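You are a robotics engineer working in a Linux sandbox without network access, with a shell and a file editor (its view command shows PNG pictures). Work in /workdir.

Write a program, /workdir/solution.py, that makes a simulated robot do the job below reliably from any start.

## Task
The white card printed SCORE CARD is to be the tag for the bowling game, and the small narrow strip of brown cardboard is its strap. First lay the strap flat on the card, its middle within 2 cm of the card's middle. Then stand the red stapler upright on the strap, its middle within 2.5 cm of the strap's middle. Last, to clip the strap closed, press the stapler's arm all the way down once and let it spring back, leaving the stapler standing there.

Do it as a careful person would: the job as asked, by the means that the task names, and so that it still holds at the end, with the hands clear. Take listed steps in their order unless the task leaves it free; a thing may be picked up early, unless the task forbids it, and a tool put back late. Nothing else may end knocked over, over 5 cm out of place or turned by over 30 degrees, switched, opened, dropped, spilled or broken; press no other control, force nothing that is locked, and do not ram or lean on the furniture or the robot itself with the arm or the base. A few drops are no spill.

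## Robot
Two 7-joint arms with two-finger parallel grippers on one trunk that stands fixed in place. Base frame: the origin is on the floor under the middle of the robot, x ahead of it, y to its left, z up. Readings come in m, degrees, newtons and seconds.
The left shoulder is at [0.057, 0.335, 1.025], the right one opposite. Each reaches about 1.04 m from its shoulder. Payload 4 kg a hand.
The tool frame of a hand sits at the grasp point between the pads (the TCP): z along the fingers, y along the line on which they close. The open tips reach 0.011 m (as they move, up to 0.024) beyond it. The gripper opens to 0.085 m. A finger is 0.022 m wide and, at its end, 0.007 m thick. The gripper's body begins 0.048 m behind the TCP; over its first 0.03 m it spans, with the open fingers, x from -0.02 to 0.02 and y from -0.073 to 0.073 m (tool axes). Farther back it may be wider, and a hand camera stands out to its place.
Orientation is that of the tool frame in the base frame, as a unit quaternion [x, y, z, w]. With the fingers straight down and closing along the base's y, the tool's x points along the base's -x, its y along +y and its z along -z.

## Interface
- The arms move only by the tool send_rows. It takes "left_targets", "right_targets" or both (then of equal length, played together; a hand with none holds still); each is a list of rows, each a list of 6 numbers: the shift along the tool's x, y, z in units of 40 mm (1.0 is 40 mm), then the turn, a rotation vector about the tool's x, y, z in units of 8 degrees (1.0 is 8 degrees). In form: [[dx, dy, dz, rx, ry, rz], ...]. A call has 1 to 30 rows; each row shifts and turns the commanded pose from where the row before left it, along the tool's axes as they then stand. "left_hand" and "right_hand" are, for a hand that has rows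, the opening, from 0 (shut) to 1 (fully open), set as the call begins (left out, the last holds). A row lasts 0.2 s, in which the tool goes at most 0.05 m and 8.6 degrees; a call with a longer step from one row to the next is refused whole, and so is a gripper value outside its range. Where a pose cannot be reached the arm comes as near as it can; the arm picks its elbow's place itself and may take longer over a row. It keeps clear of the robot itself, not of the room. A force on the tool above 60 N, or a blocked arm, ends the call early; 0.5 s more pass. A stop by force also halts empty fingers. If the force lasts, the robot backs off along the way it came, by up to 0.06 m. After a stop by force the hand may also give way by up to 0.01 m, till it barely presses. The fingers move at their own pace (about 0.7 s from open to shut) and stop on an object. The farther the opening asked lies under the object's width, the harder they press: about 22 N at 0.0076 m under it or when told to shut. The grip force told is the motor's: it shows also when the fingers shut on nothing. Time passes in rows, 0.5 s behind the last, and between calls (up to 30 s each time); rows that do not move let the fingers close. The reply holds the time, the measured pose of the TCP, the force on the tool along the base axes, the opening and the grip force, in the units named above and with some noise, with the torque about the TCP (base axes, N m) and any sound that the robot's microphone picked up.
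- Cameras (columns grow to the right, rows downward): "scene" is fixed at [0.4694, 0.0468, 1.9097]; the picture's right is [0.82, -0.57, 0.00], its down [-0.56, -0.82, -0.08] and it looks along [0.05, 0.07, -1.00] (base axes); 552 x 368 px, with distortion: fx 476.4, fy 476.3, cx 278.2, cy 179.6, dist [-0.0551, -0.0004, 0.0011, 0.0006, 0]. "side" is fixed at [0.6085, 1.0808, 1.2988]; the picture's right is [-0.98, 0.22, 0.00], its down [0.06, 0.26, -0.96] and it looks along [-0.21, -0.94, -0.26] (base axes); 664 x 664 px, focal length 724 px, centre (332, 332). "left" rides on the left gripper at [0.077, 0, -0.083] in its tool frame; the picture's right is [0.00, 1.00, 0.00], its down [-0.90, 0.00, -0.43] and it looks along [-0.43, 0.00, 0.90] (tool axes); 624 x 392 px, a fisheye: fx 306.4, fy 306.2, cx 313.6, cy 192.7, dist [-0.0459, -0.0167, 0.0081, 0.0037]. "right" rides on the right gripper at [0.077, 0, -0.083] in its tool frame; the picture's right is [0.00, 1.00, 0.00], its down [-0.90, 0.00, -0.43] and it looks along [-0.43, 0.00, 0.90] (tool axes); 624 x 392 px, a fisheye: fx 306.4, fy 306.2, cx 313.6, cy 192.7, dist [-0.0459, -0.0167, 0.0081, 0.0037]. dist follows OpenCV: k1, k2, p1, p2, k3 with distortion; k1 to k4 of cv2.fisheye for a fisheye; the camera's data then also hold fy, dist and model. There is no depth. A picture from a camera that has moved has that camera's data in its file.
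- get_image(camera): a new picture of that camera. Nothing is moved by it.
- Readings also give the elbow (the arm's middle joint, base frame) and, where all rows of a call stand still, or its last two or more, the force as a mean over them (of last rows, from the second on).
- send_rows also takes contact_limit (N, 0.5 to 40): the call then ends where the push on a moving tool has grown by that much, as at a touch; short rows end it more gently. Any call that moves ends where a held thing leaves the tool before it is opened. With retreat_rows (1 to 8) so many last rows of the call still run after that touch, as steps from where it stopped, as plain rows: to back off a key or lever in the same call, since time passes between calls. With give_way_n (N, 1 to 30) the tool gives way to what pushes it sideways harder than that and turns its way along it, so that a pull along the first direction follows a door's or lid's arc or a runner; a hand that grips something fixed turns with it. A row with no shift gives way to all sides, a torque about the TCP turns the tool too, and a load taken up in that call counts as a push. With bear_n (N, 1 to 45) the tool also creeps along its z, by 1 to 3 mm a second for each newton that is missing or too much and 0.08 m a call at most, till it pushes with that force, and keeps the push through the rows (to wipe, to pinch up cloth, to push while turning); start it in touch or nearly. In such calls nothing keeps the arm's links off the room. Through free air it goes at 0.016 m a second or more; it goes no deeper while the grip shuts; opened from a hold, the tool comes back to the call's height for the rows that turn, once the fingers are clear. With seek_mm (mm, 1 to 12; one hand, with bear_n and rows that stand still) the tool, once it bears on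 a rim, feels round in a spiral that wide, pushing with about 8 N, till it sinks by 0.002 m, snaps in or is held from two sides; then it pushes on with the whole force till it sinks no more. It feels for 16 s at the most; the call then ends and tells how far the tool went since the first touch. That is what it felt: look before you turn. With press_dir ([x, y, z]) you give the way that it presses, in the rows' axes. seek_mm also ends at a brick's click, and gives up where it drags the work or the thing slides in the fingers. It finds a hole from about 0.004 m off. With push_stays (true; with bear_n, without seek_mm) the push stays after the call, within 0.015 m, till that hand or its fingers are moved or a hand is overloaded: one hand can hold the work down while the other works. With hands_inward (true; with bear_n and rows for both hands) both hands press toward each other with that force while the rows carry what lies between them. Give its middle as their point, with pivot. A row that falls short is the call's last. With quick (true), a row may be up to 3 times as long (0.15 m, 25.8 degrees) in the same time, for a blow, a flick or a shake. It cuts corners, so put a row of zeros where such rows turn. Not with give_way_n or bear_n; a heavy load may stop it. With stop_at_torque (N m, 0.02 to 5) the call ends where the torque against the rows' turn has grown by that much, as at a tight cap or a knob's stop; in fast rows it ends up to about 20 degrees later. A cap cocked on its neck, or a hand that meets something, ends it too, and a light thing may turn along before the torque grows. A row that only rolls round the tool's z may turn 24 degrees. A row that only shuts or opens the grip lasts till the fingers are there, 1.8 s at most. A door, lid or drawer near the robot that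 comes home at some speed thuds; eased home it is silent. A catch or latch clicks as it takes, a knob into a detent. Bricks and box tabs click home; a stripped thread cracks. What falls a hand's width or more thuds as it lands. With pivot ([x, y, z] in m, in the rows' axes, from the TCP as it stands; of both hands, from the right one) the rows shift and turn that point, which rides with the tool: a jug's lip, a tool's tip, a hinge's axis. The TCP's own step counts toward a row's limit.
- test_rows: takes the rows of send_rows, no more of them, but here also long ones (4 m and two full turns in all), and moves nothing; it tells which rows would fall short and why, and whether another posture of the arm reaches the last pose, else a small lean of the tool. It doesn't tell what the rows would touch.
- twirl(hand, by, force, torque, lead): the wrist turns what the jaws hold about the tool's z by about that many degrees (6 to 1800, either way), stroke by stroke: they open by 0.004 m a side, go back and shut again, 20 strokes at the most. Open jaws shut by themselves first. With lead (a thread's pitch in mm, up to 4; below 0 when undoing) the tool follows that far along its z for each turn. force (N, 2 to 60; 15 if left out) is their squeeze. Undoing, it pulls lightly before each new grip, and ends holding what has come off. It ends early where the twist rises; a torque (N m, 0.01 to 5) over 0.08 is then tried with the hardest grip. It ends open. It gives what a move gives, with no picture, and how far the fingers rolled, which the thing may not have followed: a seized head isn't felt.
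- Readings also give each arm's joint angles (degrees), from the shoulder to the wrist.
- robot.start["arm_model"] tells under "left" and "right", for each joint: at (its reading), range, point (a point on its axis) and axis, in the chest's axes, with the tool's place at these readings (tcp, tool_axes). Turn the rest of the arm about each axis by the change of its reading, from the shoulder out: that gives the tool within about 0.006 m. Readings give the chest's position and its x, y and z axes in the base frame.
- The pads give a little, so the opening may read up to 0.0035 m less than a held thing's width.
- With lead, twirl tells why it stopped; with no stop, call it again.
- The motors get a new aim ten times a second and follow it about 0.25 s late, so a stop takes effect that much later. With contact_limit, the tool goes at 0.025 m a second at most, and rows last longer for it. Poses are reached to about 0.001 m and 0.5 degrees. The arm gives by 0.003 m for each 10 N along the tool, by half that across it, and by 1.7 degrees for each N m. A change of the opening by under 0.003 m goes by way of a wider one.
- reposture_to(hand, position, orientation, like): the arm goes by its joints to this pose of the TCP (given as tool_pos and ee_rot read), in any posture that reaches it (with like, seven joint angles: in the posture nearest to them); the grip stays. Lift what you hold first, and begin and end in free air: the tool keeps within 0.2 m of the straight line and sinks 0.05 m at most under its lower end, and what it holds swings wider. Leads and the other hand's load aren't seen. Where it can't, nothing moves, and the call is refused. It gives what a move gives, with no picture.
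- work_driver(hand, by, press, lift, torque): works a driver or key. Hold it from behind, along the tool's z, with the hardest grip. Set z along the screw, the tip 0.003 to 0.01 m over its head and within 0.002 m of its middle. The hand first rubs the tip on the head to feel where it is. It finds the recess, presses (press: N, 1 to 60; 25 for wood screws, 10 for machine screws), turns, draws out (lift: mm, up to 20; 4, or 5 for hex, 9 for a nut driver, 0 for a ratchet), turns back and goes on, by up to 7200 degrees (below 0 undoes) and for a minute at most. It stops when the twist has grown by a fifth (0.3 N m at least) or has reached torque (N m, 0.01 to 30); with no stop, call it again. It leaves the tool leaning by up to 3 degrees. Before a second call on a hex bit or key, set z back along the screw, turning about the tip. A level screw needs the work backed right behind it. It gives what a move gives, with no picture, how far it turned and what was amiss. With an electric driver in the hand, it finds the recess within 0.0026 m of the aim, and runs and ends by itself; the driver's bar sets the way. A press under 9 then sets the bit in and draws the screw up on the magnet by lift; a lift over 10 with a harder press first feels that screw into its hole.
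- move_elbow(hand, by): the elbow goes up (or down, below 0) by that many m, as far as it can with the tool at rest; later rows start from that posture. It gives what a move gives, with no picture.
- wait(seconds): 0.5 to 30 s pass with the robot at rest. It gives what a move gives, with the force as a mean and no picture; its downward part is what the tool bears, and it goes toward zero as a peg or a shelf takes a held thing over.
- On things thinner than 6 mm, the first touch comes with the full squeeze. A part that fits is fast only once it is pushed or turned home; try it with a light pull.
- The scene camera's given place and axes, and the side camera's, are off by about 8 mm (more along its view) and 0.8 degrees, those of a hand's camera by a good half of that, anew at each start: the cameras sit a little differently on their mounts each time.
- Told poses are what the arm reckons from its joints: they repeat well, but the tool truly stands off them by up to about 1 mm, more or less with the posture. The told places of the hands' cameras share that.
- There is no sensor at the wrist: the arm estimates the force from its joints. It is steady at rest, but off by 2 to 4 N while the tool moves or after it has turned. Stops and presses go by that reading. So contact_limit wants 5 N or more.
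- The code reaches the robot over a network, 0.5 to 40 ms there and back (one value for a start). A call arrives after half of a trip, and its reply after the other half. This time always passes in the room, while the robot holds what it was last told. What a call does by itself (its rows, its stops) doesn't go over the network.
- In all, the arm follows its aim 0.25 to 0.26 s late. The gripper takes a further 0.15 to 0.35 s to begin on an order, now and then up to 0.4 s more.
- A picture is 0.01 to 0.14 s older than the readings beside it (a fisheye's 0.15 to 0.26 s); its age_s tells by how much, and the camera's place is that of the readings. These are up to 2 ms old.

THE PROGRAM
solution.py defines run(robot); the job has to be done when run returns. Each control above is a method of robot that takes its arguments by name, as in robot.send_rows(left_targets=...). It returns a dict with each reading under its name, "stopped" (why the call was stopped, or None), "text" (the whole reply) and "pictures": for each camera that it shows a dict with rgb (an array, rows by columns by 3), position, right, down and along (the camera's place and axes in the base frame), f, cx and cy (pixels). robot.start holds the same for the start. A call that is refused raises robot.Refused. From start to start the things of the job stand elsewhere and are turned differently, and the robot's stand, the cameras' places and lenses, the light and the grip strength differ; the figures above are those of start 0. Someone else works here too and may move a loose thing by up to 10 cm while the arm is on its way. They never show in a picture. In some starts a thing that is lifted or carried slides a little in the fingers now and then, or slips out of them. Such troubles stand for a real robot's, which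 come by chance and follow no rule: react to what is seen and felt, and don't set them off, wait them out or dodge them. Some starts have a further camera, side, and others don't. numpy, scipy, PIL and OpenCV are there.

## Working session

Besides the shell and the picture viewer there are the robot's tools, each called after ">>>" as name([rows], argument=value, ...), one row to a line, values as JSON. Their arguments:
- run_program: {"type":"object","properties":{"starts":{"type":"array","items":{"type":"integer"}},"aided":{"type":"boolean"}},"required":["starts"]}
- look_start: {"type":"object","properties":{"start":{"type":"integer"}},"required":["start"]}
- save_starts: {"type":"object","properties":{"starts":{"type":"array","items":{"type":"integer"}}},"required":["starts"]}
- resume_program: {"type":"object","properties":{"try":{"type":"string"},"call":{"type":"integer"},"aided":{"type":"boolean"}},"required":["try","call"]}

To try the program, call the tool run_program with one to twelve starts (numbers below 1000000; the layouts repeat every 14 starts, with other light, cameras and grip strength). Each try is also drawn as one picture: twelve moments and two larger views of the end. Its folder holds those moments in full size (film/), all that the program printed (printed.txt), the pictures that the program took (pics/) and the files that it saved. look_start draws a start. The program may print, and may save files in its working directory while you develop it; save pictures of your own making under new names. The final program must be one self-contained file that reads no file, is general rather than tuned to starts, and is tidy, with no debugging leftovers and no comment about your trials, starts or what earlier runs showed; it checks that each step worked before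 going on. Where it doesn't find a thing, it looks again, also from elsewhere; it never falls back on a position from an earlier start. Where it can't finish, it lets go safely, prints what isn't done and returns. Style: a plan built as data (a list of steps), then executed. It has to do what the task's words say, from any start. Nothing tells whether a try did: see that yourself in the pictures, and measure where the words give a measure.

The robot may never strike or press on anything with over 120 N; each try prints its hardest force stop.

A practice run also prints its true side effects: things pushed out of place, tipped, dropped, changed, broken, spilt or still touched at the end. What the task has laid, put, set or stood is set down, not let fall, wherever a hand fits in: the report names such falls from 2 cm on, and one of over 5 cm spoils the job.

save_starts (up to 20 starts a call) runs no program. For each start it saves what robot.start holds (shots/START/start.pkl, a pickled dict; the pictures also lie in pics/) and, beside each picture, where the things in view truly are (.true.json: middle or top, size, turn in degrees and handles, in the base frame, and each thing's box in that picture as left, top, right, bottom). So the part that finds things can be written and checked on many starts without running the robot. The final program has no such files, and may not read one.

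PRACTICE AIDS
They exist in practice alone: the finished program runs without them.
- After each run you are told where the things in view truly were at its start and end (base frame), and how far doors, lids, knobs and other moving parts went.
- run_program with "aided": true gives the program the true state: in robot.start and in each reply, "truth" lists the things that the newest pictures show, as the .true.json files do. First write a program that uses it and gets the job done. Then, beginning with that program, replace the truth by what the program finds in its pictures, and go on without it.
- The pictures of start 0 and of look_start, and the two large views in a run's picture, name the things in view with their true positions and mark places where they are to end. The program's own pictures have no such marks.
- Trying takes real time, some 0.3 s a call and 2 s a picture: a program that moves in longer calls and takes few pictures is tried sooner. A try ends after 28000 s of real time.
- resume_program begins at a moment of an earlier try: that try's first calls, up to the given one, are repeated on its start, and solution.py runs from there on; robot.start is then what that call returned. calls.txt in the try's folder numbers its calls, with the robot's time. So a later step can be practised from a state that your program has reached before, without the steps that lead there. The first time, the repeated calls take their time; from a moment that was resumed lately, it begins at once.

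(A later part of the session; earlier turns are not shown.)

>>> run_program(starts=[49,35,63,77,67,91], aided=true)

```text
start 49: the program ran to its end; ended at 263 s after 190 calls; force stops 0; side effects: none; picture: runs/015_start49/film.png
truly, at the start (base frame, m): cardboard strip middle [0.709, 0.151, 0.882], turned 180.0 degrees; cardboard score card middle [0.614, -0.218, 0.882], turned -107.0 degrees; stapler middle [0.655, 0.087, 0.896], turned 180.0 degrees; stapler arm middle [0.654, 0.087, 0.921], turned to -0.0 degrees (shut 0.0, open 9.0); cardboard template middle [0.673, 0.25, 0.882], turned -90.0 degrees; vice screw bar middle [0.46, 0.57, 0.926], turned to -0.0 degrees (shut 0.0, open 200.0); vice jaw middle [0.535, 0.57, 0.95], slid to -0.0 (shut 0.0, open 0.08)
truly, at the end (base frame, m): cardboard strip middle [0.616, -0.215, 0.885], turned -142.0 degrees; cardboard score card middle [0.615, -0.215, 0.881], turned -107.0 degrees; stapler middle [0.609, -0.218, 0.902], turned -142.0 degrees; stapler arm middle [0.608, -0.219, 0.927], turned to -0.0 degrees (shut 0.0, open 9.0); vice screw bar middle [0.46, 0.57, 0.926], turned to -0.0 degrees (shut 0.0, open 200.0); vice jaw middle [0.535, 0.57, 0.95], slid to -0.0 (shut 0.0, open 0.08); cardboard sign middle [0.65, -0.5, 0.882], turned -90.0 degrees; cardboard template middle [0.673, 0.25, 0.882], turned -90.0 degrees; cardboard snippet middle [0.717, 0.52, 0.882], turned -40.0 degrees; art brush middle [0.65, -0.65, 0.886], turned -90.0 degrees; cardboard snippet middle [0.739, 0.489, 0.882], turned -110.0 degrees
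truly, parts that move: stapler arm turns from 0 (shut) to 9 (open) degrees: -0 at the start, -0 to 9 on the way, -0 at the end; vice screw bar turns from 0 (shut) to 200 (open) degrees: -0 at the start, -0 to -0 on the way, -0 at the end; vice jaw slides from 0 (shut) to 80 (open) mm: -0 at the start, -0 to -0 on the way, -0 at the end; right workbench drawer slides from 0 (shut) to 385 (open) mm: 0 at the start, 0 to 0 on the way, 0 at the end; left workbench drawer slides from 0 (shut) to 385 (open) mm: 0 at the start, 0 to 0 on the way, 0 at the end; desk fan speed dial turns from 0 (shut) to 120 (open) degrees: 0 at the start, 0 to 0 on the way, 0 at the end; timer dial turns from 0 (shut) to 355 (open) degrees: 0 at the start, 0 to 0 on the way, 0 at the end
While trying to lay the strap on the card: stopped in row 2 (left hand): the held thing left the tool; the commanded pose is now the measured one
The job is done.

start 35: the program ran to its end; ended at 230 s after 162 calls; force stops 0; side effects: none; picture: runs/015_start35/film.png
truly, at the start (base frame, m): cardboard strip middle [0.709, 0.151, 0.882], turned 180.0 degrees; cardboard score card middle [0.614, -0.218, 0.882], turned -107.0 degrees; stapler middle [0.655, 0.087, 0.896], turned 180.0 degrees; stapler arm middle [0.654, 0.087, 0.921], turned to -0.0 degrees (shut 0.0, open 9.0); vice screw bar middle [0.46, 0.57, 0.926], turned to -0.0 degrees (shut 0.0, open 200.0); vice jaw middle [0.535, 0.57, 0.95], slid to -0.0 (shut 0.0, open 0.08)
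truly, at the end (base frame, m): cardboard strip middle [0.616, -0.22, 0.885], turned 157.0 degrees; cardboard score card middle [0.614, -0.218, 0.881], turned -107.0 degrees; stapler middle [0.611, -0.217, 0.902], turned 157.0 degrees; stapler arm middle [0.61, -0.216, 0.927], turned to -0.0 degrees (shut 0.0, open 9.0); vice screw bar middle [0.46, 0.57, 0.926], turned to -0.0 degrees (shut 0.0, open 200.0); vice jaw middle [0.535, 0.57, 0.95], slid to -0.0 (shut 0.0, open 0.08); cardboard sign middle [0.65, -0.5, 0.882], turned -90.0 degrees; cardboard template middle [0.673, 0.25, 0.882], turned -90.0 degrees; art brush middle [0.65, -0.65, 0.886], turned -90.0 degrees; cardboard snippet middle [0.739, 0.489, 0.882], turned -110.0 degrees
truly, parts that move: stapler arm turns from 0 (shut) to 9 (open) degrees: -0 at the start, -0 to 9 on the way, -0 at the end; vice screw bar turns from 0 (shut) to 200 (open) degrees: -0 at the start, -0 to -0 on the way, -0 at the end; vice jaw slides from 0 (shut) to 80 (open) mm: -0 at the start, -0 to -0 on the way, -0 at the end; right workbench drawer slides from 0 (shut) to 385 (open) mm: 0 at the start, 0 to 0 on the way, 0 at the end; left workbench drawer slides from 0 (shut) to 385 (open) mm: 0 at the start, 0 to 0 on the way, 0 at the end; timer dial turns from 0 (shut) to 355 (open) degrees: 0 at the start, 0 to 0 on the way, 0 at the end; desk fan speed dial turns from 0 (shut) to 120 (open) degrees: 0 at the start, 0 to 0 on the way, 0 at the end
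The job is done.

start 63: the program ran to its end; ended at 231 s after 162 calls; force stops 0; side effects: none; picture: runs/015_start63/film.png
truly, at the start (base frame, m): cardboard strip middle [0.709, 0.151, 0.882], turned 180.0 degrees; cardboard score card middle [0.614, -0.218, 0.882], turned -107.0 degrees; stapler middle [0.655, 0.087, 0.896], turned 180.0 degrees; stapler arm middle [0.654, 0.087, 0.921], turned to -0.0 degrees (shut 0.0, open 9.0); cardboard template middle [0.673, 0.25, 0.882], turned -90.0 degrees; vice screw bar middle [0.46, 0.57, 0.926], turned to -0.0 degrees (shut 0.0, open 200.0); vice jaw middle [0.535, 0.57, 0.95], slid to -0.0 (shut 0.0, open 0.08)
truly, at the end (base frame, m): cardboard strip middle [0.614, -0.218, 0.885], turned 157.0 degrees; cardboard score card middle [0.614, -0.218, 0.881], turned -107.0 degrees; stapler middle [0.608, -0.216, 0.902], turned 157.0 degrees; stapler arm middle [0.607, -0.215, 0.927], turned to -0.0 degrees (shut 0.0, open 9.0); vice screw bar middle [0.46, 0.57, 0.926], turned to -0.0 degrees (shut 0.0, open 200.0); vice jaw middle [0.535, 0.57, 0.95], slid to -0.0 (shut 0.0, open 0.08); cardboard sign middle [0.65, -0.5, 0.882], turned -90.0 degrees; cardboard template middle [0.673, 0.25, 0.882], turned -90.0 degrees; cardboard snippet middle [0.717, 0.52, 0.882], turned -40.0 degrees; art brush middle [0.65, -0.65, 0.886], turned -90.0 degrees; cardboard snippet middle [0.739, 0.489, 0.882], turned -110.0 degrees
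truly, parts that move: stapler arm turns from 0 (shut) to 9 (open) degrees: -0 at the start, -0 to 9 on the way, -0 at the end; vice screw bar turns from 0 (shut) to 200 (open) degrees: -0 at the start, -0 to -0 on the way, -0 at the end; vice jaw slides from 0 (shut) to 80 (open) mm: -0 at the start, -0 to -0 on the way, -0 at the end; right workbench drawer slides from 0 (shut) to 385 (open) mm: 0 at the start, 0 to 0 on the way, 0 at the end; left workbench drawer slides from 0 (shut) to 385 (open) mm: 0 at the start, 0 to 0 on the way, 0 at the end; desk fan speed dial turns from 0 (shut) to 120 (open) degrees: 0 at the start, 0 to 0 on the way, 0 at the end; timer dial turns from 0 (shut) to 355 (open) degrees: 0 at the start, 0 to 0 on the way, 0 at the end
The job is done.

start 77: the program ran to its end; ended at 324 s after 232 calls; force stops 0; side effects: none; picture: runs/015_start77/film.png
truly, at the start (base frame, m): cardboard strip middle [0.709, 0.151, 0.882], turned 180.0 degrees; cardboard score card middle [0.614, -0.218, 0.882], turned -107.0 degrees; stapler middle [0.655, 0.087, 0.896], turned 180.0 degrees; stapler arm middle [0.654, 0.087, 0.921], turned to -0.0 degrees (shut 0.0, open 9.0); cardboard template middle [0.673, 0.25, 0.882], turned -90.0 degrees; vice screw bar middle [0.46, 0.57, 0.926], turned to -0.0 degrees (shut 0.0, open 200.0); vice jaw middle [0.535, 0.57, 0.95], slid to -0.0 (shut 0.0, open 0.08)
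truly, at the end (base frame, m): cardboard strip middle [0.615, -0.219, 0.885], turned 157.0 degrees; cardboard score card middle [0.615, -0.218, 0.881], turned -107.0 degrees; stapler middle [0.61, -0.215, 0.902], turned 157.0 degrees; stapler arm middle [0.609, -0.215, 0.927], turned to -0.0 degrees (shut 0.0, open 9.0); vice screw bar middle [0.46, 0.57, 0.926], turned to -0.0 degrees (shut 0.0, open 200.0); vice jaw middle [0.535, 0.57, 0.95], slid to -0.0 (shut 0.0, open 0.08); cardboard sign middle [0.65, -0.5, 0.882], turned -90.0 degrees; cardboard template middle [0.673, 0.25, 0.882], turned -90.0 degrees; art brush middle [0.65, -0.65, 0.886], turned -90.0 degrees
truly, parts that move: stapler arm turns from 0 (shut) to 9 (open) degrees: -0 at the start, -0 to 9 on the way, -0 at the end; vice screw bar turns from 0 (shut) to 200 (open) degrees: -0 at the start, -0 to -0 on the way, -0 at the end; vice jaw slides from 0 (shut) to 80 (open) mm: -0 at the start, -0 to -0 on the way, -0 at the end; right workbench drawer slides from 0 (shut) to 385 (open) mm: 0 at the start, 0 to 0 on the way, 0 at the end; left workbench drawer slides from 0 (shut) to 385 (open) mm: 0 at the start, 0 to 0 on the way, 0 at the end; timer dial turns from 0 (shut) to 355 (open) degrees: 0 at the start, 0 to 0 on the way, 0 at the end; desk fan speed dial turns from 0 (shut) to 120 (open) degrees: 0 at the start, 0 to 0 on the way, 0 at the end
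While trying to lay the strap on the card: the stapler slid in the fingers
While trying to lay the strap on the card: the stapler slid in the fingers
The job is done.

start 67: the program ran to its end; ended at 358 s after 264 calls; force stops 0; side effects: none; picture: runs/015_start67/film.png
truly, at the start (base frame, m): cardboard strip middle [0.586, 0.061, 0.882], turned -180.0 degrees; cardboard score card middle [0.611, -0.191, 0.882], turned -77.0 degrees; stapler middle [0.545, 0.129, 0.896], turned 180.0 degrees; stapler arm middle [0.544, 0.129, 0.921], turned to -0.0 degrees (shut 0.0, open 9.0); cardboard template middle [0.622, 0.3, 0.882], turned -90.0 degrees
truly, at the end (base frame, m): cardboard strip middle [0.614, -0.192, 0.885], turned 139.0 degrees; cardboard score card middle [0.612, -0.192, 0.881], turned -77.0 degrees; stapler middle [0.612, -0.189, 0.902], turned 139.0 degrees; stapler arm middle [0.611, -0.188, 0.927], turned to -0.0 degrees (shut 0.0, open 9.0); vice jaw middle [0.485, 0.62, 0.95], slid to -0.0 (shut 0.0, open 0.08); vice screw bar middle [0.41, 0.62, 0.926], turned to -0.0 degrees (shut 0.0, open 200.0); cardboard sign middle [0.6, -0.45, 0.882], turned -90.0 degrees; cardboard template middle [0.622, 0.3, 0.882], turned -90.0 degrees; art brush middle [0.6, -0.6, 0.886], turned -90.0 degrees
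truly, parts that move: stapler arm turns from 0 (shut) to 9 (open) degrees: -0 at the start, -0 to 9 on the way, -0 at the end; vice jaw slides from 0 (shut) to 80 (open) mm: -0 at the start, -0 to -0 on the way, -0 at the end; vice screw bar turns from 0 (shut) to 200 (open) degrees: -0 at the start, -0 to -0 on the way, -0 at the end; right workbench drawer slides from 0 (shut) to 385 (open) mm: 0 at the start, 0 to 0 on the way, 0 at the end; desk fan speed dial turns from 0 (shut) to 120 (open) degrees: 0 at the start, 0 to 0 on the way, 0 at the end; desk fan vanes turns from 0 (shut) to 180 (open) degrees: 0 at the start, 0 to 0 on the way, 0 at the end; timer dial turns from 0 (shut) to 355 (open) degrees: 0 at the start, 0 to 0 on the way, 0 at the end; left workbench drawer slides from 0 (shut) to 385 (open) mm: 0 at the start, 0 to 0 on the way, 0 at the end
While trying to lay the strap on the card: the stapler is no longer where it was
While trying to stand the stapler on the strap: the stapler slid in the fingers
While trying to stand the stapler on the strap: the stapler is no longer where it was
The job is done.

start 91: the program ran to its end; ended at 329 s after 240 calls; force stops 0; side effects: none; picture: runs/015_start91/film.png
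truly, at the start (base frame, m): cardboard strip middle [0.709, 0.151, 0.882], turned 180.0 degrees; cardboard score card middle [0.614, -0.218, 0.882], turned -107.0 degrees; stapler middle [0.655, 0.087, 0.896], turned 180.0 degrees; stapler arm middle [0.654, 0.087, 0.921], turned to -0.0 degrees (shut 0.0, open 9.0); cardboard template middle [0.673, 0.25, 0.882], turned -90.0 degrees; vice screw bar middle [0.46, 0.57, 0.926], turned to -0.0 degrees (shut 0.0, open 200.0); vice jaw middle [0.535, 0.57, 0.95], slid to -0.0 (shut 0.0, open 0.08)
truly, at the end (base frame, m): cardboard strip middle [0.614, -0.218, 0.885], turned 157.0 degrees; cardboard score card middle [0.614, -0.219, 0.881], turned -107.0 degrees; stapler middle [0.609, -0.215, 0.902], turned 157.0 degrees; stapler arm middle [0.608, -0.214, 0.927], turned to -0.0 degrees (shut 0.0, open 9.0); vice screw bar middle [0.46, 0.57, 0.926], turned to -0.0 degrees (shut 0.0, open 200.0); vice jaw middle [0.535, 0.57, 0.95], slid to -0.0 (shut 0.0, open 0.08); cardboard sign middle [0.65, -0.5, 0.882], turned -90.0 degrees; cardboard template middle [0.673, 0.25, 0.882], turned -90.0 degrees; cardboard snippet middle [0.717, 0.52, 0.882], turned -40.0 degrees; art brush middle [0.65, -0.65, 0.886], turned -90.0 degrees; cardboard snippet middle [0.739, 0.489, 0.882], turned -110.0 degrees
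truly, parts that move: stapler arm turns from 0 (shut) to 9 (open) degrees: -0 at the start, -0 to 9 on the way, -0 at the end; vice screw bar turns from 0 (shut) to 200 (open) degrees: -0 at the start, -0 to -0 on the way, -0 at the end; vice jaw slides from 0 (shut) to 80 (open) mm: -0 at the start, -0 to -0 on the way, -0 at the end; right workbench drawer slides from 0 (shut) to 385 (open) mm: 0 at the start, 0 to 0 on the way, 0 at the end; left workbench drawer slides from 0 (shut) to 385 (open) mm: 0 at the start, 0 to 0 on the way, 0 at the end; timer dial turns from 0 (shut) to 355 (open) degrees: 0 at the start, 0 to 0 on the way, 0 at the end; desk fan speed dial turns from 0 (shut) to 120 (open) degrees: 0 at the start, 0 to 0 on the way, 0 at the end
While trying to lay the strap on the card: the strap is no longer where it was
While trying to stand the stapler on the strap: the stapler slid in the fingers
While trying to stand the stapler on the strap: the stapler slid in the fingers
The job is done.
```

```bash
cd /workdir && wc -l dev/core.py && awk 'length>120{print FILENAME": "FNR": "length}' dev/core.py && sed -n 1,420p dev/core.py
```

```text
1208 dev/core.py
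dev/core.py: 443: 121
dev/core.py: 1040: 121
"""Lays the strap on the score card, stands the stapler on the strap and presses its arm once.

Lengths are in metres, angles in degrees, places in the robot's base frame.
"""
from collections import namedtuple
from copy import copy
from dataclasses import dataclass
from functools import lru_cache
from itertools import chain, product

import cv2
import numpy as np
from scipy.optimize import least_squares
from scipy.spatial import cKDTree
from scipy.spatial.transform import Rotation

UP = np.array([0.0, 0.0, 1.0])
HANDS = ("left", "right")
SIDE = {"left": 1, "right": -1}
USUAL_BENCH_HEIGHT = 0.88  # first guess; measured with a hand camera and by touch
BENCH_MIDDLE = (0.7, 0.0)  # of the area ahead that is searched

WIDE_OPEN = 0.085
FINGER_HALF_WIDTH = 0.011
GRIP_DEPTH = 0.044  # how far behind the TCP a held thing may reach
CAMERA_ON_TOOL = np.array([0.077, 0.0, -0.083])
WRIST_TO_TCP = 0.31
LEANS = (0, 8, 15, 21, 27, 33, 39, 45, 51)  # of the hand; the more it leans, the farther it reaches
EASY_REACH, FULL_REACH = 0.722, 0.731  # from shoulder to wrist

LOOK_HEIGHT = 0.26  # of a hand's camera over the bench
SAFE_HEIGHT = 0.115  # of the fingertips, over mugs and tins
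HOVER = 0.014  # of the fingertips over a thing, for the last look
WATCH_HEIGHTS = (0.073, 0.050, 0.016)  # of the fingertips, at the looks on their way down
CARRY_HEIGHTS = (0.025, 0.045, 0.07, 0.095, 0.125)
BERTHS = (0.028, 0.016)  # room kept round a load: liked, and least
STRETCH = 0.028  # a load is carried this far between two checks of the grip

# The spot that is pressed, in the stapler's frame, with its arm up and with its arm down.
PRESS_TOP = np.array([0.036, 0.0, 0.058])
PRESS_BOTTOM = np.array([0.040, 0.0, 0.0435])


# ---------------------------------------------------------------- geometry

@dataclass(frozen=True, eq=False)
class Pose:
    """A place and the axes (as columns) of a frame."""
    at: np.ndarray
    axes: np.ndarray

    def __matmul__(self, other):
        return Pose(self.carry(other.at), self.axes @ other.axes)

    def carry(self, points):
        return np.asarray(points) @ self.axes.T + self.at

    def inverse(self):
        return Pose(-self.at @ self.axes, self.axes.T)

    def shifted(self, by):
        return Pose(self.at + by, self.axes)

    def at_height(self, z):
        return self.shifted((z - self.at[2]) * UP)

    def nudged(self, change):
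        """Shifted along and turned about its own axes by six numbers."""
        turn = Rotation.from_rotvec(np.radians(change[3:])).as_matrix()
        return self @ Pose(np.asarray(change[:3], float), turn)

    @property
    def yaw(self):
        return float(np.degrees(np.arctan2(self.axes[1, 0], self.axes[0, 0])))

    @property
    def tilt(self):
        return float(np.degrees(np.arccos(np.clip(self.axes[2, 2], -1, 1))))


def level_pose(at, yaw):
    return Pose(np.array(at, float), Rotation.from_euler("z", yaw, degrees=True).as_matrix())


def heading(yaw):
    return level_pose(np.zeros(3), yaw).axes[:, 0]


def tool_axes(yaw, lean):
    """Fingers down, camera towards yaw, fingertips swung out that way by lean."""
    return Rotation.from_euler("ZYX", [yaw, -lean, 180], degrees=True).as_matrix()


def wrap(angle, period=360):
    return (angle + period / 2) % period - period / 2


def apart(first, second):
    return float(np.linalg.norm((first.at - second.at)[:2]))


def box(xs, ys, zs):
    return np.array(list(product(xs, ys, zs)), float)


def tip_reach(opening):
    """How far the fingertips stand beyond the TCP; they swing on a four-bar linkage."""
    return float(np.sqrt(0.0575 ** 2 - (opening / 2 - 0.0057) ** 2)) - 0.033


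def finger_parts(opening):
    """The links of both fingers in the tool frame, as eight corners each."""
    y, z = opening / 2, tip_reach(opening)

    def link(half_width, near_ys, near_z, far_ys, far_z):
        xs = (-half_width, half_width)
        return np.stack([box(xs, near_ys, [near_z]), box(xs, far_ys, [far_z])], 1).reshape(8, 3)

    parts = [link(FINGER_HALF_WIDTH, (y, y + 0.007), z, (y, y + 0.007), z - 0.038),
             link(0.007, (y, y + 0.013), z - 0.008, (y, y + 0.014), z - 0.040),
             link(0.007, (y, y + 0.028), z - 0.045, (y, y + 0.031), z - 0.056),
             link(0.020, (y + 0.002, y + 0.015), z - 0.039, (0.006, 0.021), -0.078),
             link(0.014, (y + 0.020, y + 0.030), z - 0.047, (0.054, 0.070), -0.075)]
    return parts + [part * [1, -1, 1] for part in parts]


def filled(corners, spacing):
    """Points all through a solid given by eight corners in the order of box()."""
    points = corners.reshape(2, 2, 2, 3)
    for axis in range(3):
        first, last = np.moveaxis(points, axis, 0)
        count = int(np.linalg.norm(last - first, axis=-1).max() / spacing) + 2
        points = np.linspace(first, last, count, axis=axis)
    return points.reshape(-1, 3)


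PALM = box((-0.020, 0.022), (-0.068, 0.068), (-0.068, -0.090))


@lru_cache(maxsize=None)
def hand_cloud(opening, spacing=0.008):
    """Points on the fingers, the gripper's body and its camera, in the tool frame."""
    body = [PALM, box((-0.065, 0.040), (-0.040, 0.040), (-0.072, -0.120)),
            box((0.062, 0.100), (-0.018, 0.018), (-0.076, -0.110))]
    return np.vstack([filled(part, spacing) for part in finger_parts(opening)]
                     + [filled(part, 2 * spacing) for part in body])


def stapler_arm_shape():
    """Points on the red arm in the stapler's frame: origin under its middle, x to the nose."""
    along, around = np.meshgrid(np.sin(np.linspace(-np.pi / 2, np.pi / 2, 31)), np.radians(np.arange(0, 360, 18)))
    girth = (1 - np.abs(along) ** 13) ** 0.4
    across, rise = (np.sign(part) * np.abs(part) ** 0.6 for part in (np.cos(around), np.sin(around)))
    z = 0.0425 + 0.0094 * along + girth * rise * np.where(rise > 0, 0.0137 - 0.0095 * along ** 2, 0.0054)
    return np.stack([0.0706 * along - 0.003, 0.0176 * girth * across, z], -1).reshape(-1, 3)


@dataclass(frozen=True, eq=False)
class Thing:
    """Its frame has the origin under its middle and x along it; shape is its coloured part."""
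    name: str
    length: float
    width: float
    height: float
    colour: str
    shape: np.ndarray

    def cloud(self, spacing):
        x, y = self.length / 2, self.width / 2
        points = filled(box((-x, x), (-y, y), (0, self.height)), spacing)
        near = np.abs(points[:, :1] - self.shape[:, 0]) < 0.008
        tops = np.where(near, self.shape[:, 2], self.shape[:, 2].min()).max(1)
        points[:, 2] *= tops / self.height
        return points

    def distance(self, pose, points):
        """How far points lie outside its footprint, seen from above."""
        local = np.abs(pose.inverse().carry(points)[..., :2])
        return np.linalg.norm(np.maximum(local - [self.length / 2, self.width / 2], 0), axis=-1)


CARD = Thing("card", 0.127, 0.076, 0.003, "white", box((-0.0635, 0.0635), (-0.038, 0.038), [0.003]))
STRAP = Thing("strap", 0.090, 0.024, 0.003, "brown", box((-0.045, 0.045), (-0.012, 0.012), [0.003]))
STAPLER = Thing("stapler", 0.150, 0.038, 0.059, "red", stapler_arm_shape())
STACK = (CARD, STRAP, STAPLER)


# ---------------------------------------------------------------- seeing

def ramp(values, low, high):
    return np.clip((values - low) / (high - low), 0, 1).astype(np.float32)


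def disc(size):
    return cv2.getStructuringElement(cv2.MORPH_ELLIPSE, (size, size))


def sample(image, pixels):
    """The image at an array of pixel rows; zero outside it."""
    return cv2.remap(image, np.asarray(pixels, np.float32), None, cv2.INTER_LINEAR)


def smooth_widely(image):
    small = cv2.resize(image.astype(np.float32), None, fx=0.125, fy=0.125, interpolation=cv2.INTER_AREA)
    return cv2.resize(cv2.GaussianBlur(small, (0, 0), 4), image.shape[::-1])


class View:
    """A picture, its camera, and how well each pixel fits the colours that matter."""

    def __init__(self, picture, mount_error=np.zeros(6)):
        self.picture = picture
        axes = np.column_stack([picture["right"], picture["down"], picture["along"]])
        self.camera = Pose(np.array(picture["position"], float), axes).nudged(mount_error)
        rgb = cv2.GaussianBlur(np.asarray(picture["rgb"], np.float32), (0, 0), 0.7)
        self.clear = np.ones(rgb.shape[:2], np.float32)
        if picture.get("model") == "fisheye":
            rows, columns = np.indices(self.clear.shape)
            self.clear[np.hypot(columns - picture["cx"], rows - picture["cy"]) > picture["f"]] = 0
        bench = filled(box((-0.28, 0.28), (-0.6, 0.6), (0, 0)), 0.05) + [*BENCH_MIDDLE, USUAL_BENCH_HEIGHT]
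        self.colours = self.sort_colours(rgb, self.cover(bench) * self.clear > 0)

    @staticmethod
    def sort_colours(rgb, bench):
        """Colours are judged against the bench's wood, which cancels light and colour cast."""
        red, green, blue = np.moveaxis(np.log(rgb + 4), 2, 0)
        warm, yellow = red - green, green - blue
        bright = green > np.percentile(green, 90) - 0.8
        wood = bright & bench if np.mean(bright & bench) > 0.02 else bright
        warm, yellow, light = (part - np.median(part[wood]) for part in (warm, yellow, green))
        wood = (np.abs(warm + yellow) < 0.13) & (np.abs(yellow - 0.7 * warm) < 0.045) & (light > -0.9)
        weight, pallor = smooth_widely(wood) + 0.02, -warm - yellow
        warm, yellow, light = (part - smooth_widely(part * wood) / weight for part in (warm, yellow, light))
        lit = ramp(light, -1.1, -0.7)
        overexposed = ramp(rgb[..., 0], 240, 252)
        pallor = np.maximum(pallor - 0.015, -warm - yellow) - 0.11 * overexposed
        plain = cv2.morphologyEx(light, cv2.MORPH_GRADIENT, disc(3)) < 0.20
        return {"brown": ramp(np.minimum(yellow - 0.7 * warm, yellow), 0.01, 0.11) * lit,
                "white": ramp(-warm - yellow, 0.05, 0.22) * ramp(light, -0.35, 0.0),
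                "red": ramp(warm, 0.15, 0.50) * ramp(light + warm, -1.3, -0.9),
                "wood": ((pallor < 0.075) & (warm < 0.15) & plain) * lit,
                "dark": ramp(-np.exp(light), -1.0, -0.2)}

    def project(self, points):
        return self.lens(self.camera.inverse().carry(points))

    def lens(self, rays):
        """Pixels of points given in the camera's frame."""
        picture = self.picture
        k = np.zeros(5) if picture.get("dist") is None else picture["dist"]
        x, y, depth = np.moveaxis(rays, -1, 0)
        if picture.get("model") == "fisheye":
            radius = np.hypot(x, y) + 1e-9
            angle = np.arctan2(radius, depth)
            scale = angle * np.polyval([k[3], k[2], k[1], k[0], 1], np.minimum(angle ** 2, 2)) / radius
            x, y = x * scale, y * scale
        else:
            x, y = (part / np.maximum(depth, 0.01) for part in (x, y))
            r2 = np.minimum(x * x + y * y, 1.5)
            scale = np.polyval([k[4], k[1], k[0], 1], r2) + 2 * (k[2] * y + k[3] * x)
            x, y = x * scale + k[3] * r2, y * scale + k[2] * r2
        return np.stack([picture["f"] * x + picture["cx"],
                         picture.get("fy", picture["f"]) * y + picture["cy"]], -1)

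    def cover(self, points):
        """The pixels that the convex hull of the points takes up."""
        mask = np.zeros(self.clear.shape, np.uint8)
        hull = cv2.convexHull(np.clip(self.project(points), -3000, 3000).round().astype(np.int32))
        return cv2.fillConvexPoly(mask, hull, 1)

    def without(self, parts):
        """The same view, less the pixels that these solids take up."""
        mask = np.max([self.cover(part) for part in parts], 0)
        view = copy(self)
        view.clear = self.clear * (cv2.dilate(mask, np.ones((5, 5), np.uint8)) == 0)
        return view

    def clear_for(self, thing):
        """Where the thing could show, since those higher up in the stack may hide it."""
        clear = self.clear
        for other in STACK[STACK.index(thing) + 1:]:
            in_front = cv2.blur(self.colours[other.colour], (3, 3))
            clear = clear * (cv2.dilate(in_front, np.ones((5, 5), np.uint8)) < 0.4)
        return clear


def find_edges(image, clear, starts, ends, reach):
    """For outline pieces in pixels, where the image falls off most steeply on their normals."""
    middles, runs = (starts + ends) / 2, ends - starts
    normals = runs[:, ::-1] * [1, -1] / (np.linalg.norm(runs, axis=1, keepdims=True) + 1e-9)
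    steps = np.arange(-reach - 1.5, reach + 1.6, 0.25)
    pixels = middles[:, None] + steps[:, None] * normals[:, None]
    values, seen = sample(image, pixels), sample(clear, pixels) > 0.99
    seen = seen[:, :-12] & seen[:, 12:]
    falls = (values[:, :-12] - values[:, 12:]) * seen
    steps = steps[6:-6]
    best = np.argmax(falls * (1 - 0.3 * (steps / reach) ** 2), 1)
    sharp = falls[np.arange(len(best)), best] > 0.15
    return middles + steps[best, None] * normals, normals, sharp, seen[:, len(steps) // 2]


def fit_outline(guess, spread, sights, reaches):
    """Moves a body till its outline lies on the edges in the pictures.

    spread is how far each of the pose's six numbers may be off (0 fixes it). A sight is a view,
    an image that is high inside the body, the usable pixels and a function that gives the
    outline's pieces for a pose. Returns the change, and the shares of the outline that are in
    view and, of those, that lie on an edge.
    """
    spread, amounts = np.asarray(spread, float), np.zeros(6)
    for reach in reaches:
        pose, matches, seen = guess.nudged(amounts * spread), [], []
        for view, image, clear, outline in sights:
            starts, ends = outline(pose)
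            edges, normals, sharp, in_view = find_edges(
                image, clear, view.project(pose.carry(starts)), view.project(pose.carry(ends)), reach)
            use = sharp & in_view
            matches.append((view, (starts + ends)[use] / 2, edges[use], normals[use]))
            seen.extend(in_view)

        def misses(trial):
            moved = guess.nudged(trial * spread)
            return np.concatenate([trial] + [((view.project(moved.carry(points)) - edges) * normals).sum(1)
                                             for view, points, edges, normals in matches])

        amounts = least_squares(misses, amounts, loss="soft_l1", max_nfev=8).x
    offsets = misses(amounts)[6:]
    blur = np.clip(np.median(np.append(offsets, 0)), -1.5, 1.5)
    on_edge = np.sum(np.abs(offsets - blur) < 0.55 * reaches[-1])
    return amounts * spread, float(np.mean(seen)), on_edge / max(sum(seen), 1)


def silhouette(shape, pose, view, pieces=90):
    """Short pieces round a convex shape's outline as the view sees it, in the shape's frame."""
    rays = (view.camera.inverse() @ pose).carry(shape)
    flat = (rays[:, :2] / np.maximum(rays[:, 2:], 0.005)).astype(np.float32)
    corners = cv2.convexHull(flat, returnPoints=False).ravel()
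    ring = shape[np.append(corners, corners[0])]
    way = np.append(0, np.cumsum(np.linalg.norm(np.diff(ring, axis=0), axis=1)))
    stops = np.linspace(0, way[-1], pieces + 1)
    points = np.column_stack([np.interp(stops, way, ring[:, axis]) for axis in range(3)])
    return points[:-1], points[1:]


Sighting = namedtuple("Sighting", "pose in_view agreement")
ON_BENCH = (0.02, 0.02, 0, 0, 0, 15)


def fit_thing(thing, guess, views, spread=ON_BENCH, reaches=(10, 5, 3)):
    sights = [(view, view.colours[thing.colour], view.clear_for(thing),
               lambda pose, view=view: silhouette(thing.shape, pose, view)) for view in views]
    change, in_view, agreement = fit_outline(guess, spread, sights, reaches)
    return Sighting(guess.nudged(change), in_view, agreement)


def fit_either_way(thing, guess, views, spread=ON_BENCH):
    """As fit_thing, and tells the stapler's nose from its hinge by the slope of its arm."""
    turns = (0, 180) if thing is STAPLER else (0,)
    fits = [fit_thing(thing, guess @ level_pose(np.zeros(3), turn), views, spread) for turn in turns]
    return max(fits, key=lambda sighting: sighting.agreement)


def measure_mount(picture, tool, opening):
    """How a hand's camera sits off its told place, from the outline of the open finger pads."""
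    view, y, z, x = View(picture), opening / 2, tip_reach(opening), FINGER_HALF_WIDTH
    rounding = 0.0011
    lines = [np.linspace([x - rounding, -y - 0.005, z - rounding], [x - rounding, -y, z - rounding], 6),
             np.linspace([x - 0.004, -y, z], [0.004 - x, -y, z], 11),
             np.linspace([-x, -y, z - 0.004], [-x, -y, z - 0.036], 15),
             np.linspace([-x, -y, z - 0.0375], [-x, -y - 0.002, z - 0.0375], 3)]
    lines += [line[::-1] * [1, -1, 1] for line in lines]
    pieces = np.vstack([line[:-1] for line in lines]), np.vstack([line[1:] for line in lines])
    from_camera = view.camera.inverse() @ tool
    sight = (view, view.colours["dark"], view.clear, lambda _: [from_camera.carry(part) for part in pieces])
    change, _, agreement = fit_outline(view.camera, [0.006] * 3 + [0.2] * 3, [sight], (24, 12, 5, 2))
    return -change, agreement


def top_down(centre, half_size, cell, z):
    """A square grid of points on a level plane; rows run along x, columns along y."""
    steps = np.arange(-half_size, half_size, cell)
    x, y = np.meshgrid(centre[0] + steps, centre[1] + steps, indexing="ij")
    return np.stack([x, y, np.full_like(x, z)], -1)


def likely_places(thing, view, centre, half_size, floor, count=4):
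    """Poses at which a patch of the thing's colour and size stands out on all its sides."""
    cell, rim = 0.003, 0.010
    low, high = thing.shape.min(0), thing.shape.max(0)
    half_length, half_width, _ = (high - low) / 2
    grid = top_down(centre, half_size, cell, floor + (low[2] + high[2]) / 2)
    pixels = view.project(grid)
    clear = sample(view.clear_for(thing), pixels)
    colour = sample(view.colours[thing.colour], pixels) * clear
    radius = int(np.hypot(half_length + rim, half_width + rim) / cell) + 1
    dx, dy = (np.indices((2 * radius + 1,) * 2) - radius) * cell

    def mean_over(region, unseen):
        kernel = region.astype(np.float32) / region.sum()
        total, share = (cv2.filter2D(image, -1, kernel, borderType=cv2.BORDER_CONSTANT)
                        for image in (colour, clear))
        lacking = np.maximum(0.35 - share, 0)
        return (total + unseen * lacking) / (share + lacking)

    yaws, scores = np.arange(-90, 90, 10), []
    for yaw in np.radians(yaws):
        along, across = dx * np.cos(yaw) + dy * np.sin(yaw), dy * np.cos(yaw) - dx * np.sin(yaw)
        beyond_end, beyond_side = np.abs(along) - half_length, np.abs(across) - half_width
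        inside = (beyond_end < 0) & (beyond_side < -0.001)
        ends = (beyond_end > 0.003) & (beyond_end < rim) & (beyond_side < 0)
        sides = (beyond_side > 0.003) & (beyond_side < rim) & (beyond_end < 0)
        within = [mean_over(inside & half, 0.0) for half in (along > 0, along < 0)]
        around = [mean_over(part, 0.3) for part in (ends & (along > 0), ends & (along < 0),
                                                    sides & (across > 0), sides & (across < 0))]
        scores.append(np.min(within, 0) - 0.5 * np.max(around, 0) - 0.5 * np.mean(around, 0))
    score, turn = np.max(scores, 0), np.argmax(scores, 0)
    peaks = np.argwhere((score > 0.2) & (score >= cv2.dilate(score, np.ones((21, 21), np.uint8))))
    peaks = sorted(map(tuple, peaks), key=lambda peak: -score[peak])[:count]
    return [(float(score[peak]), level_pose(grid[peak], yaws[turn[peak]]).at_height(floor)) for peak in peaks]
```

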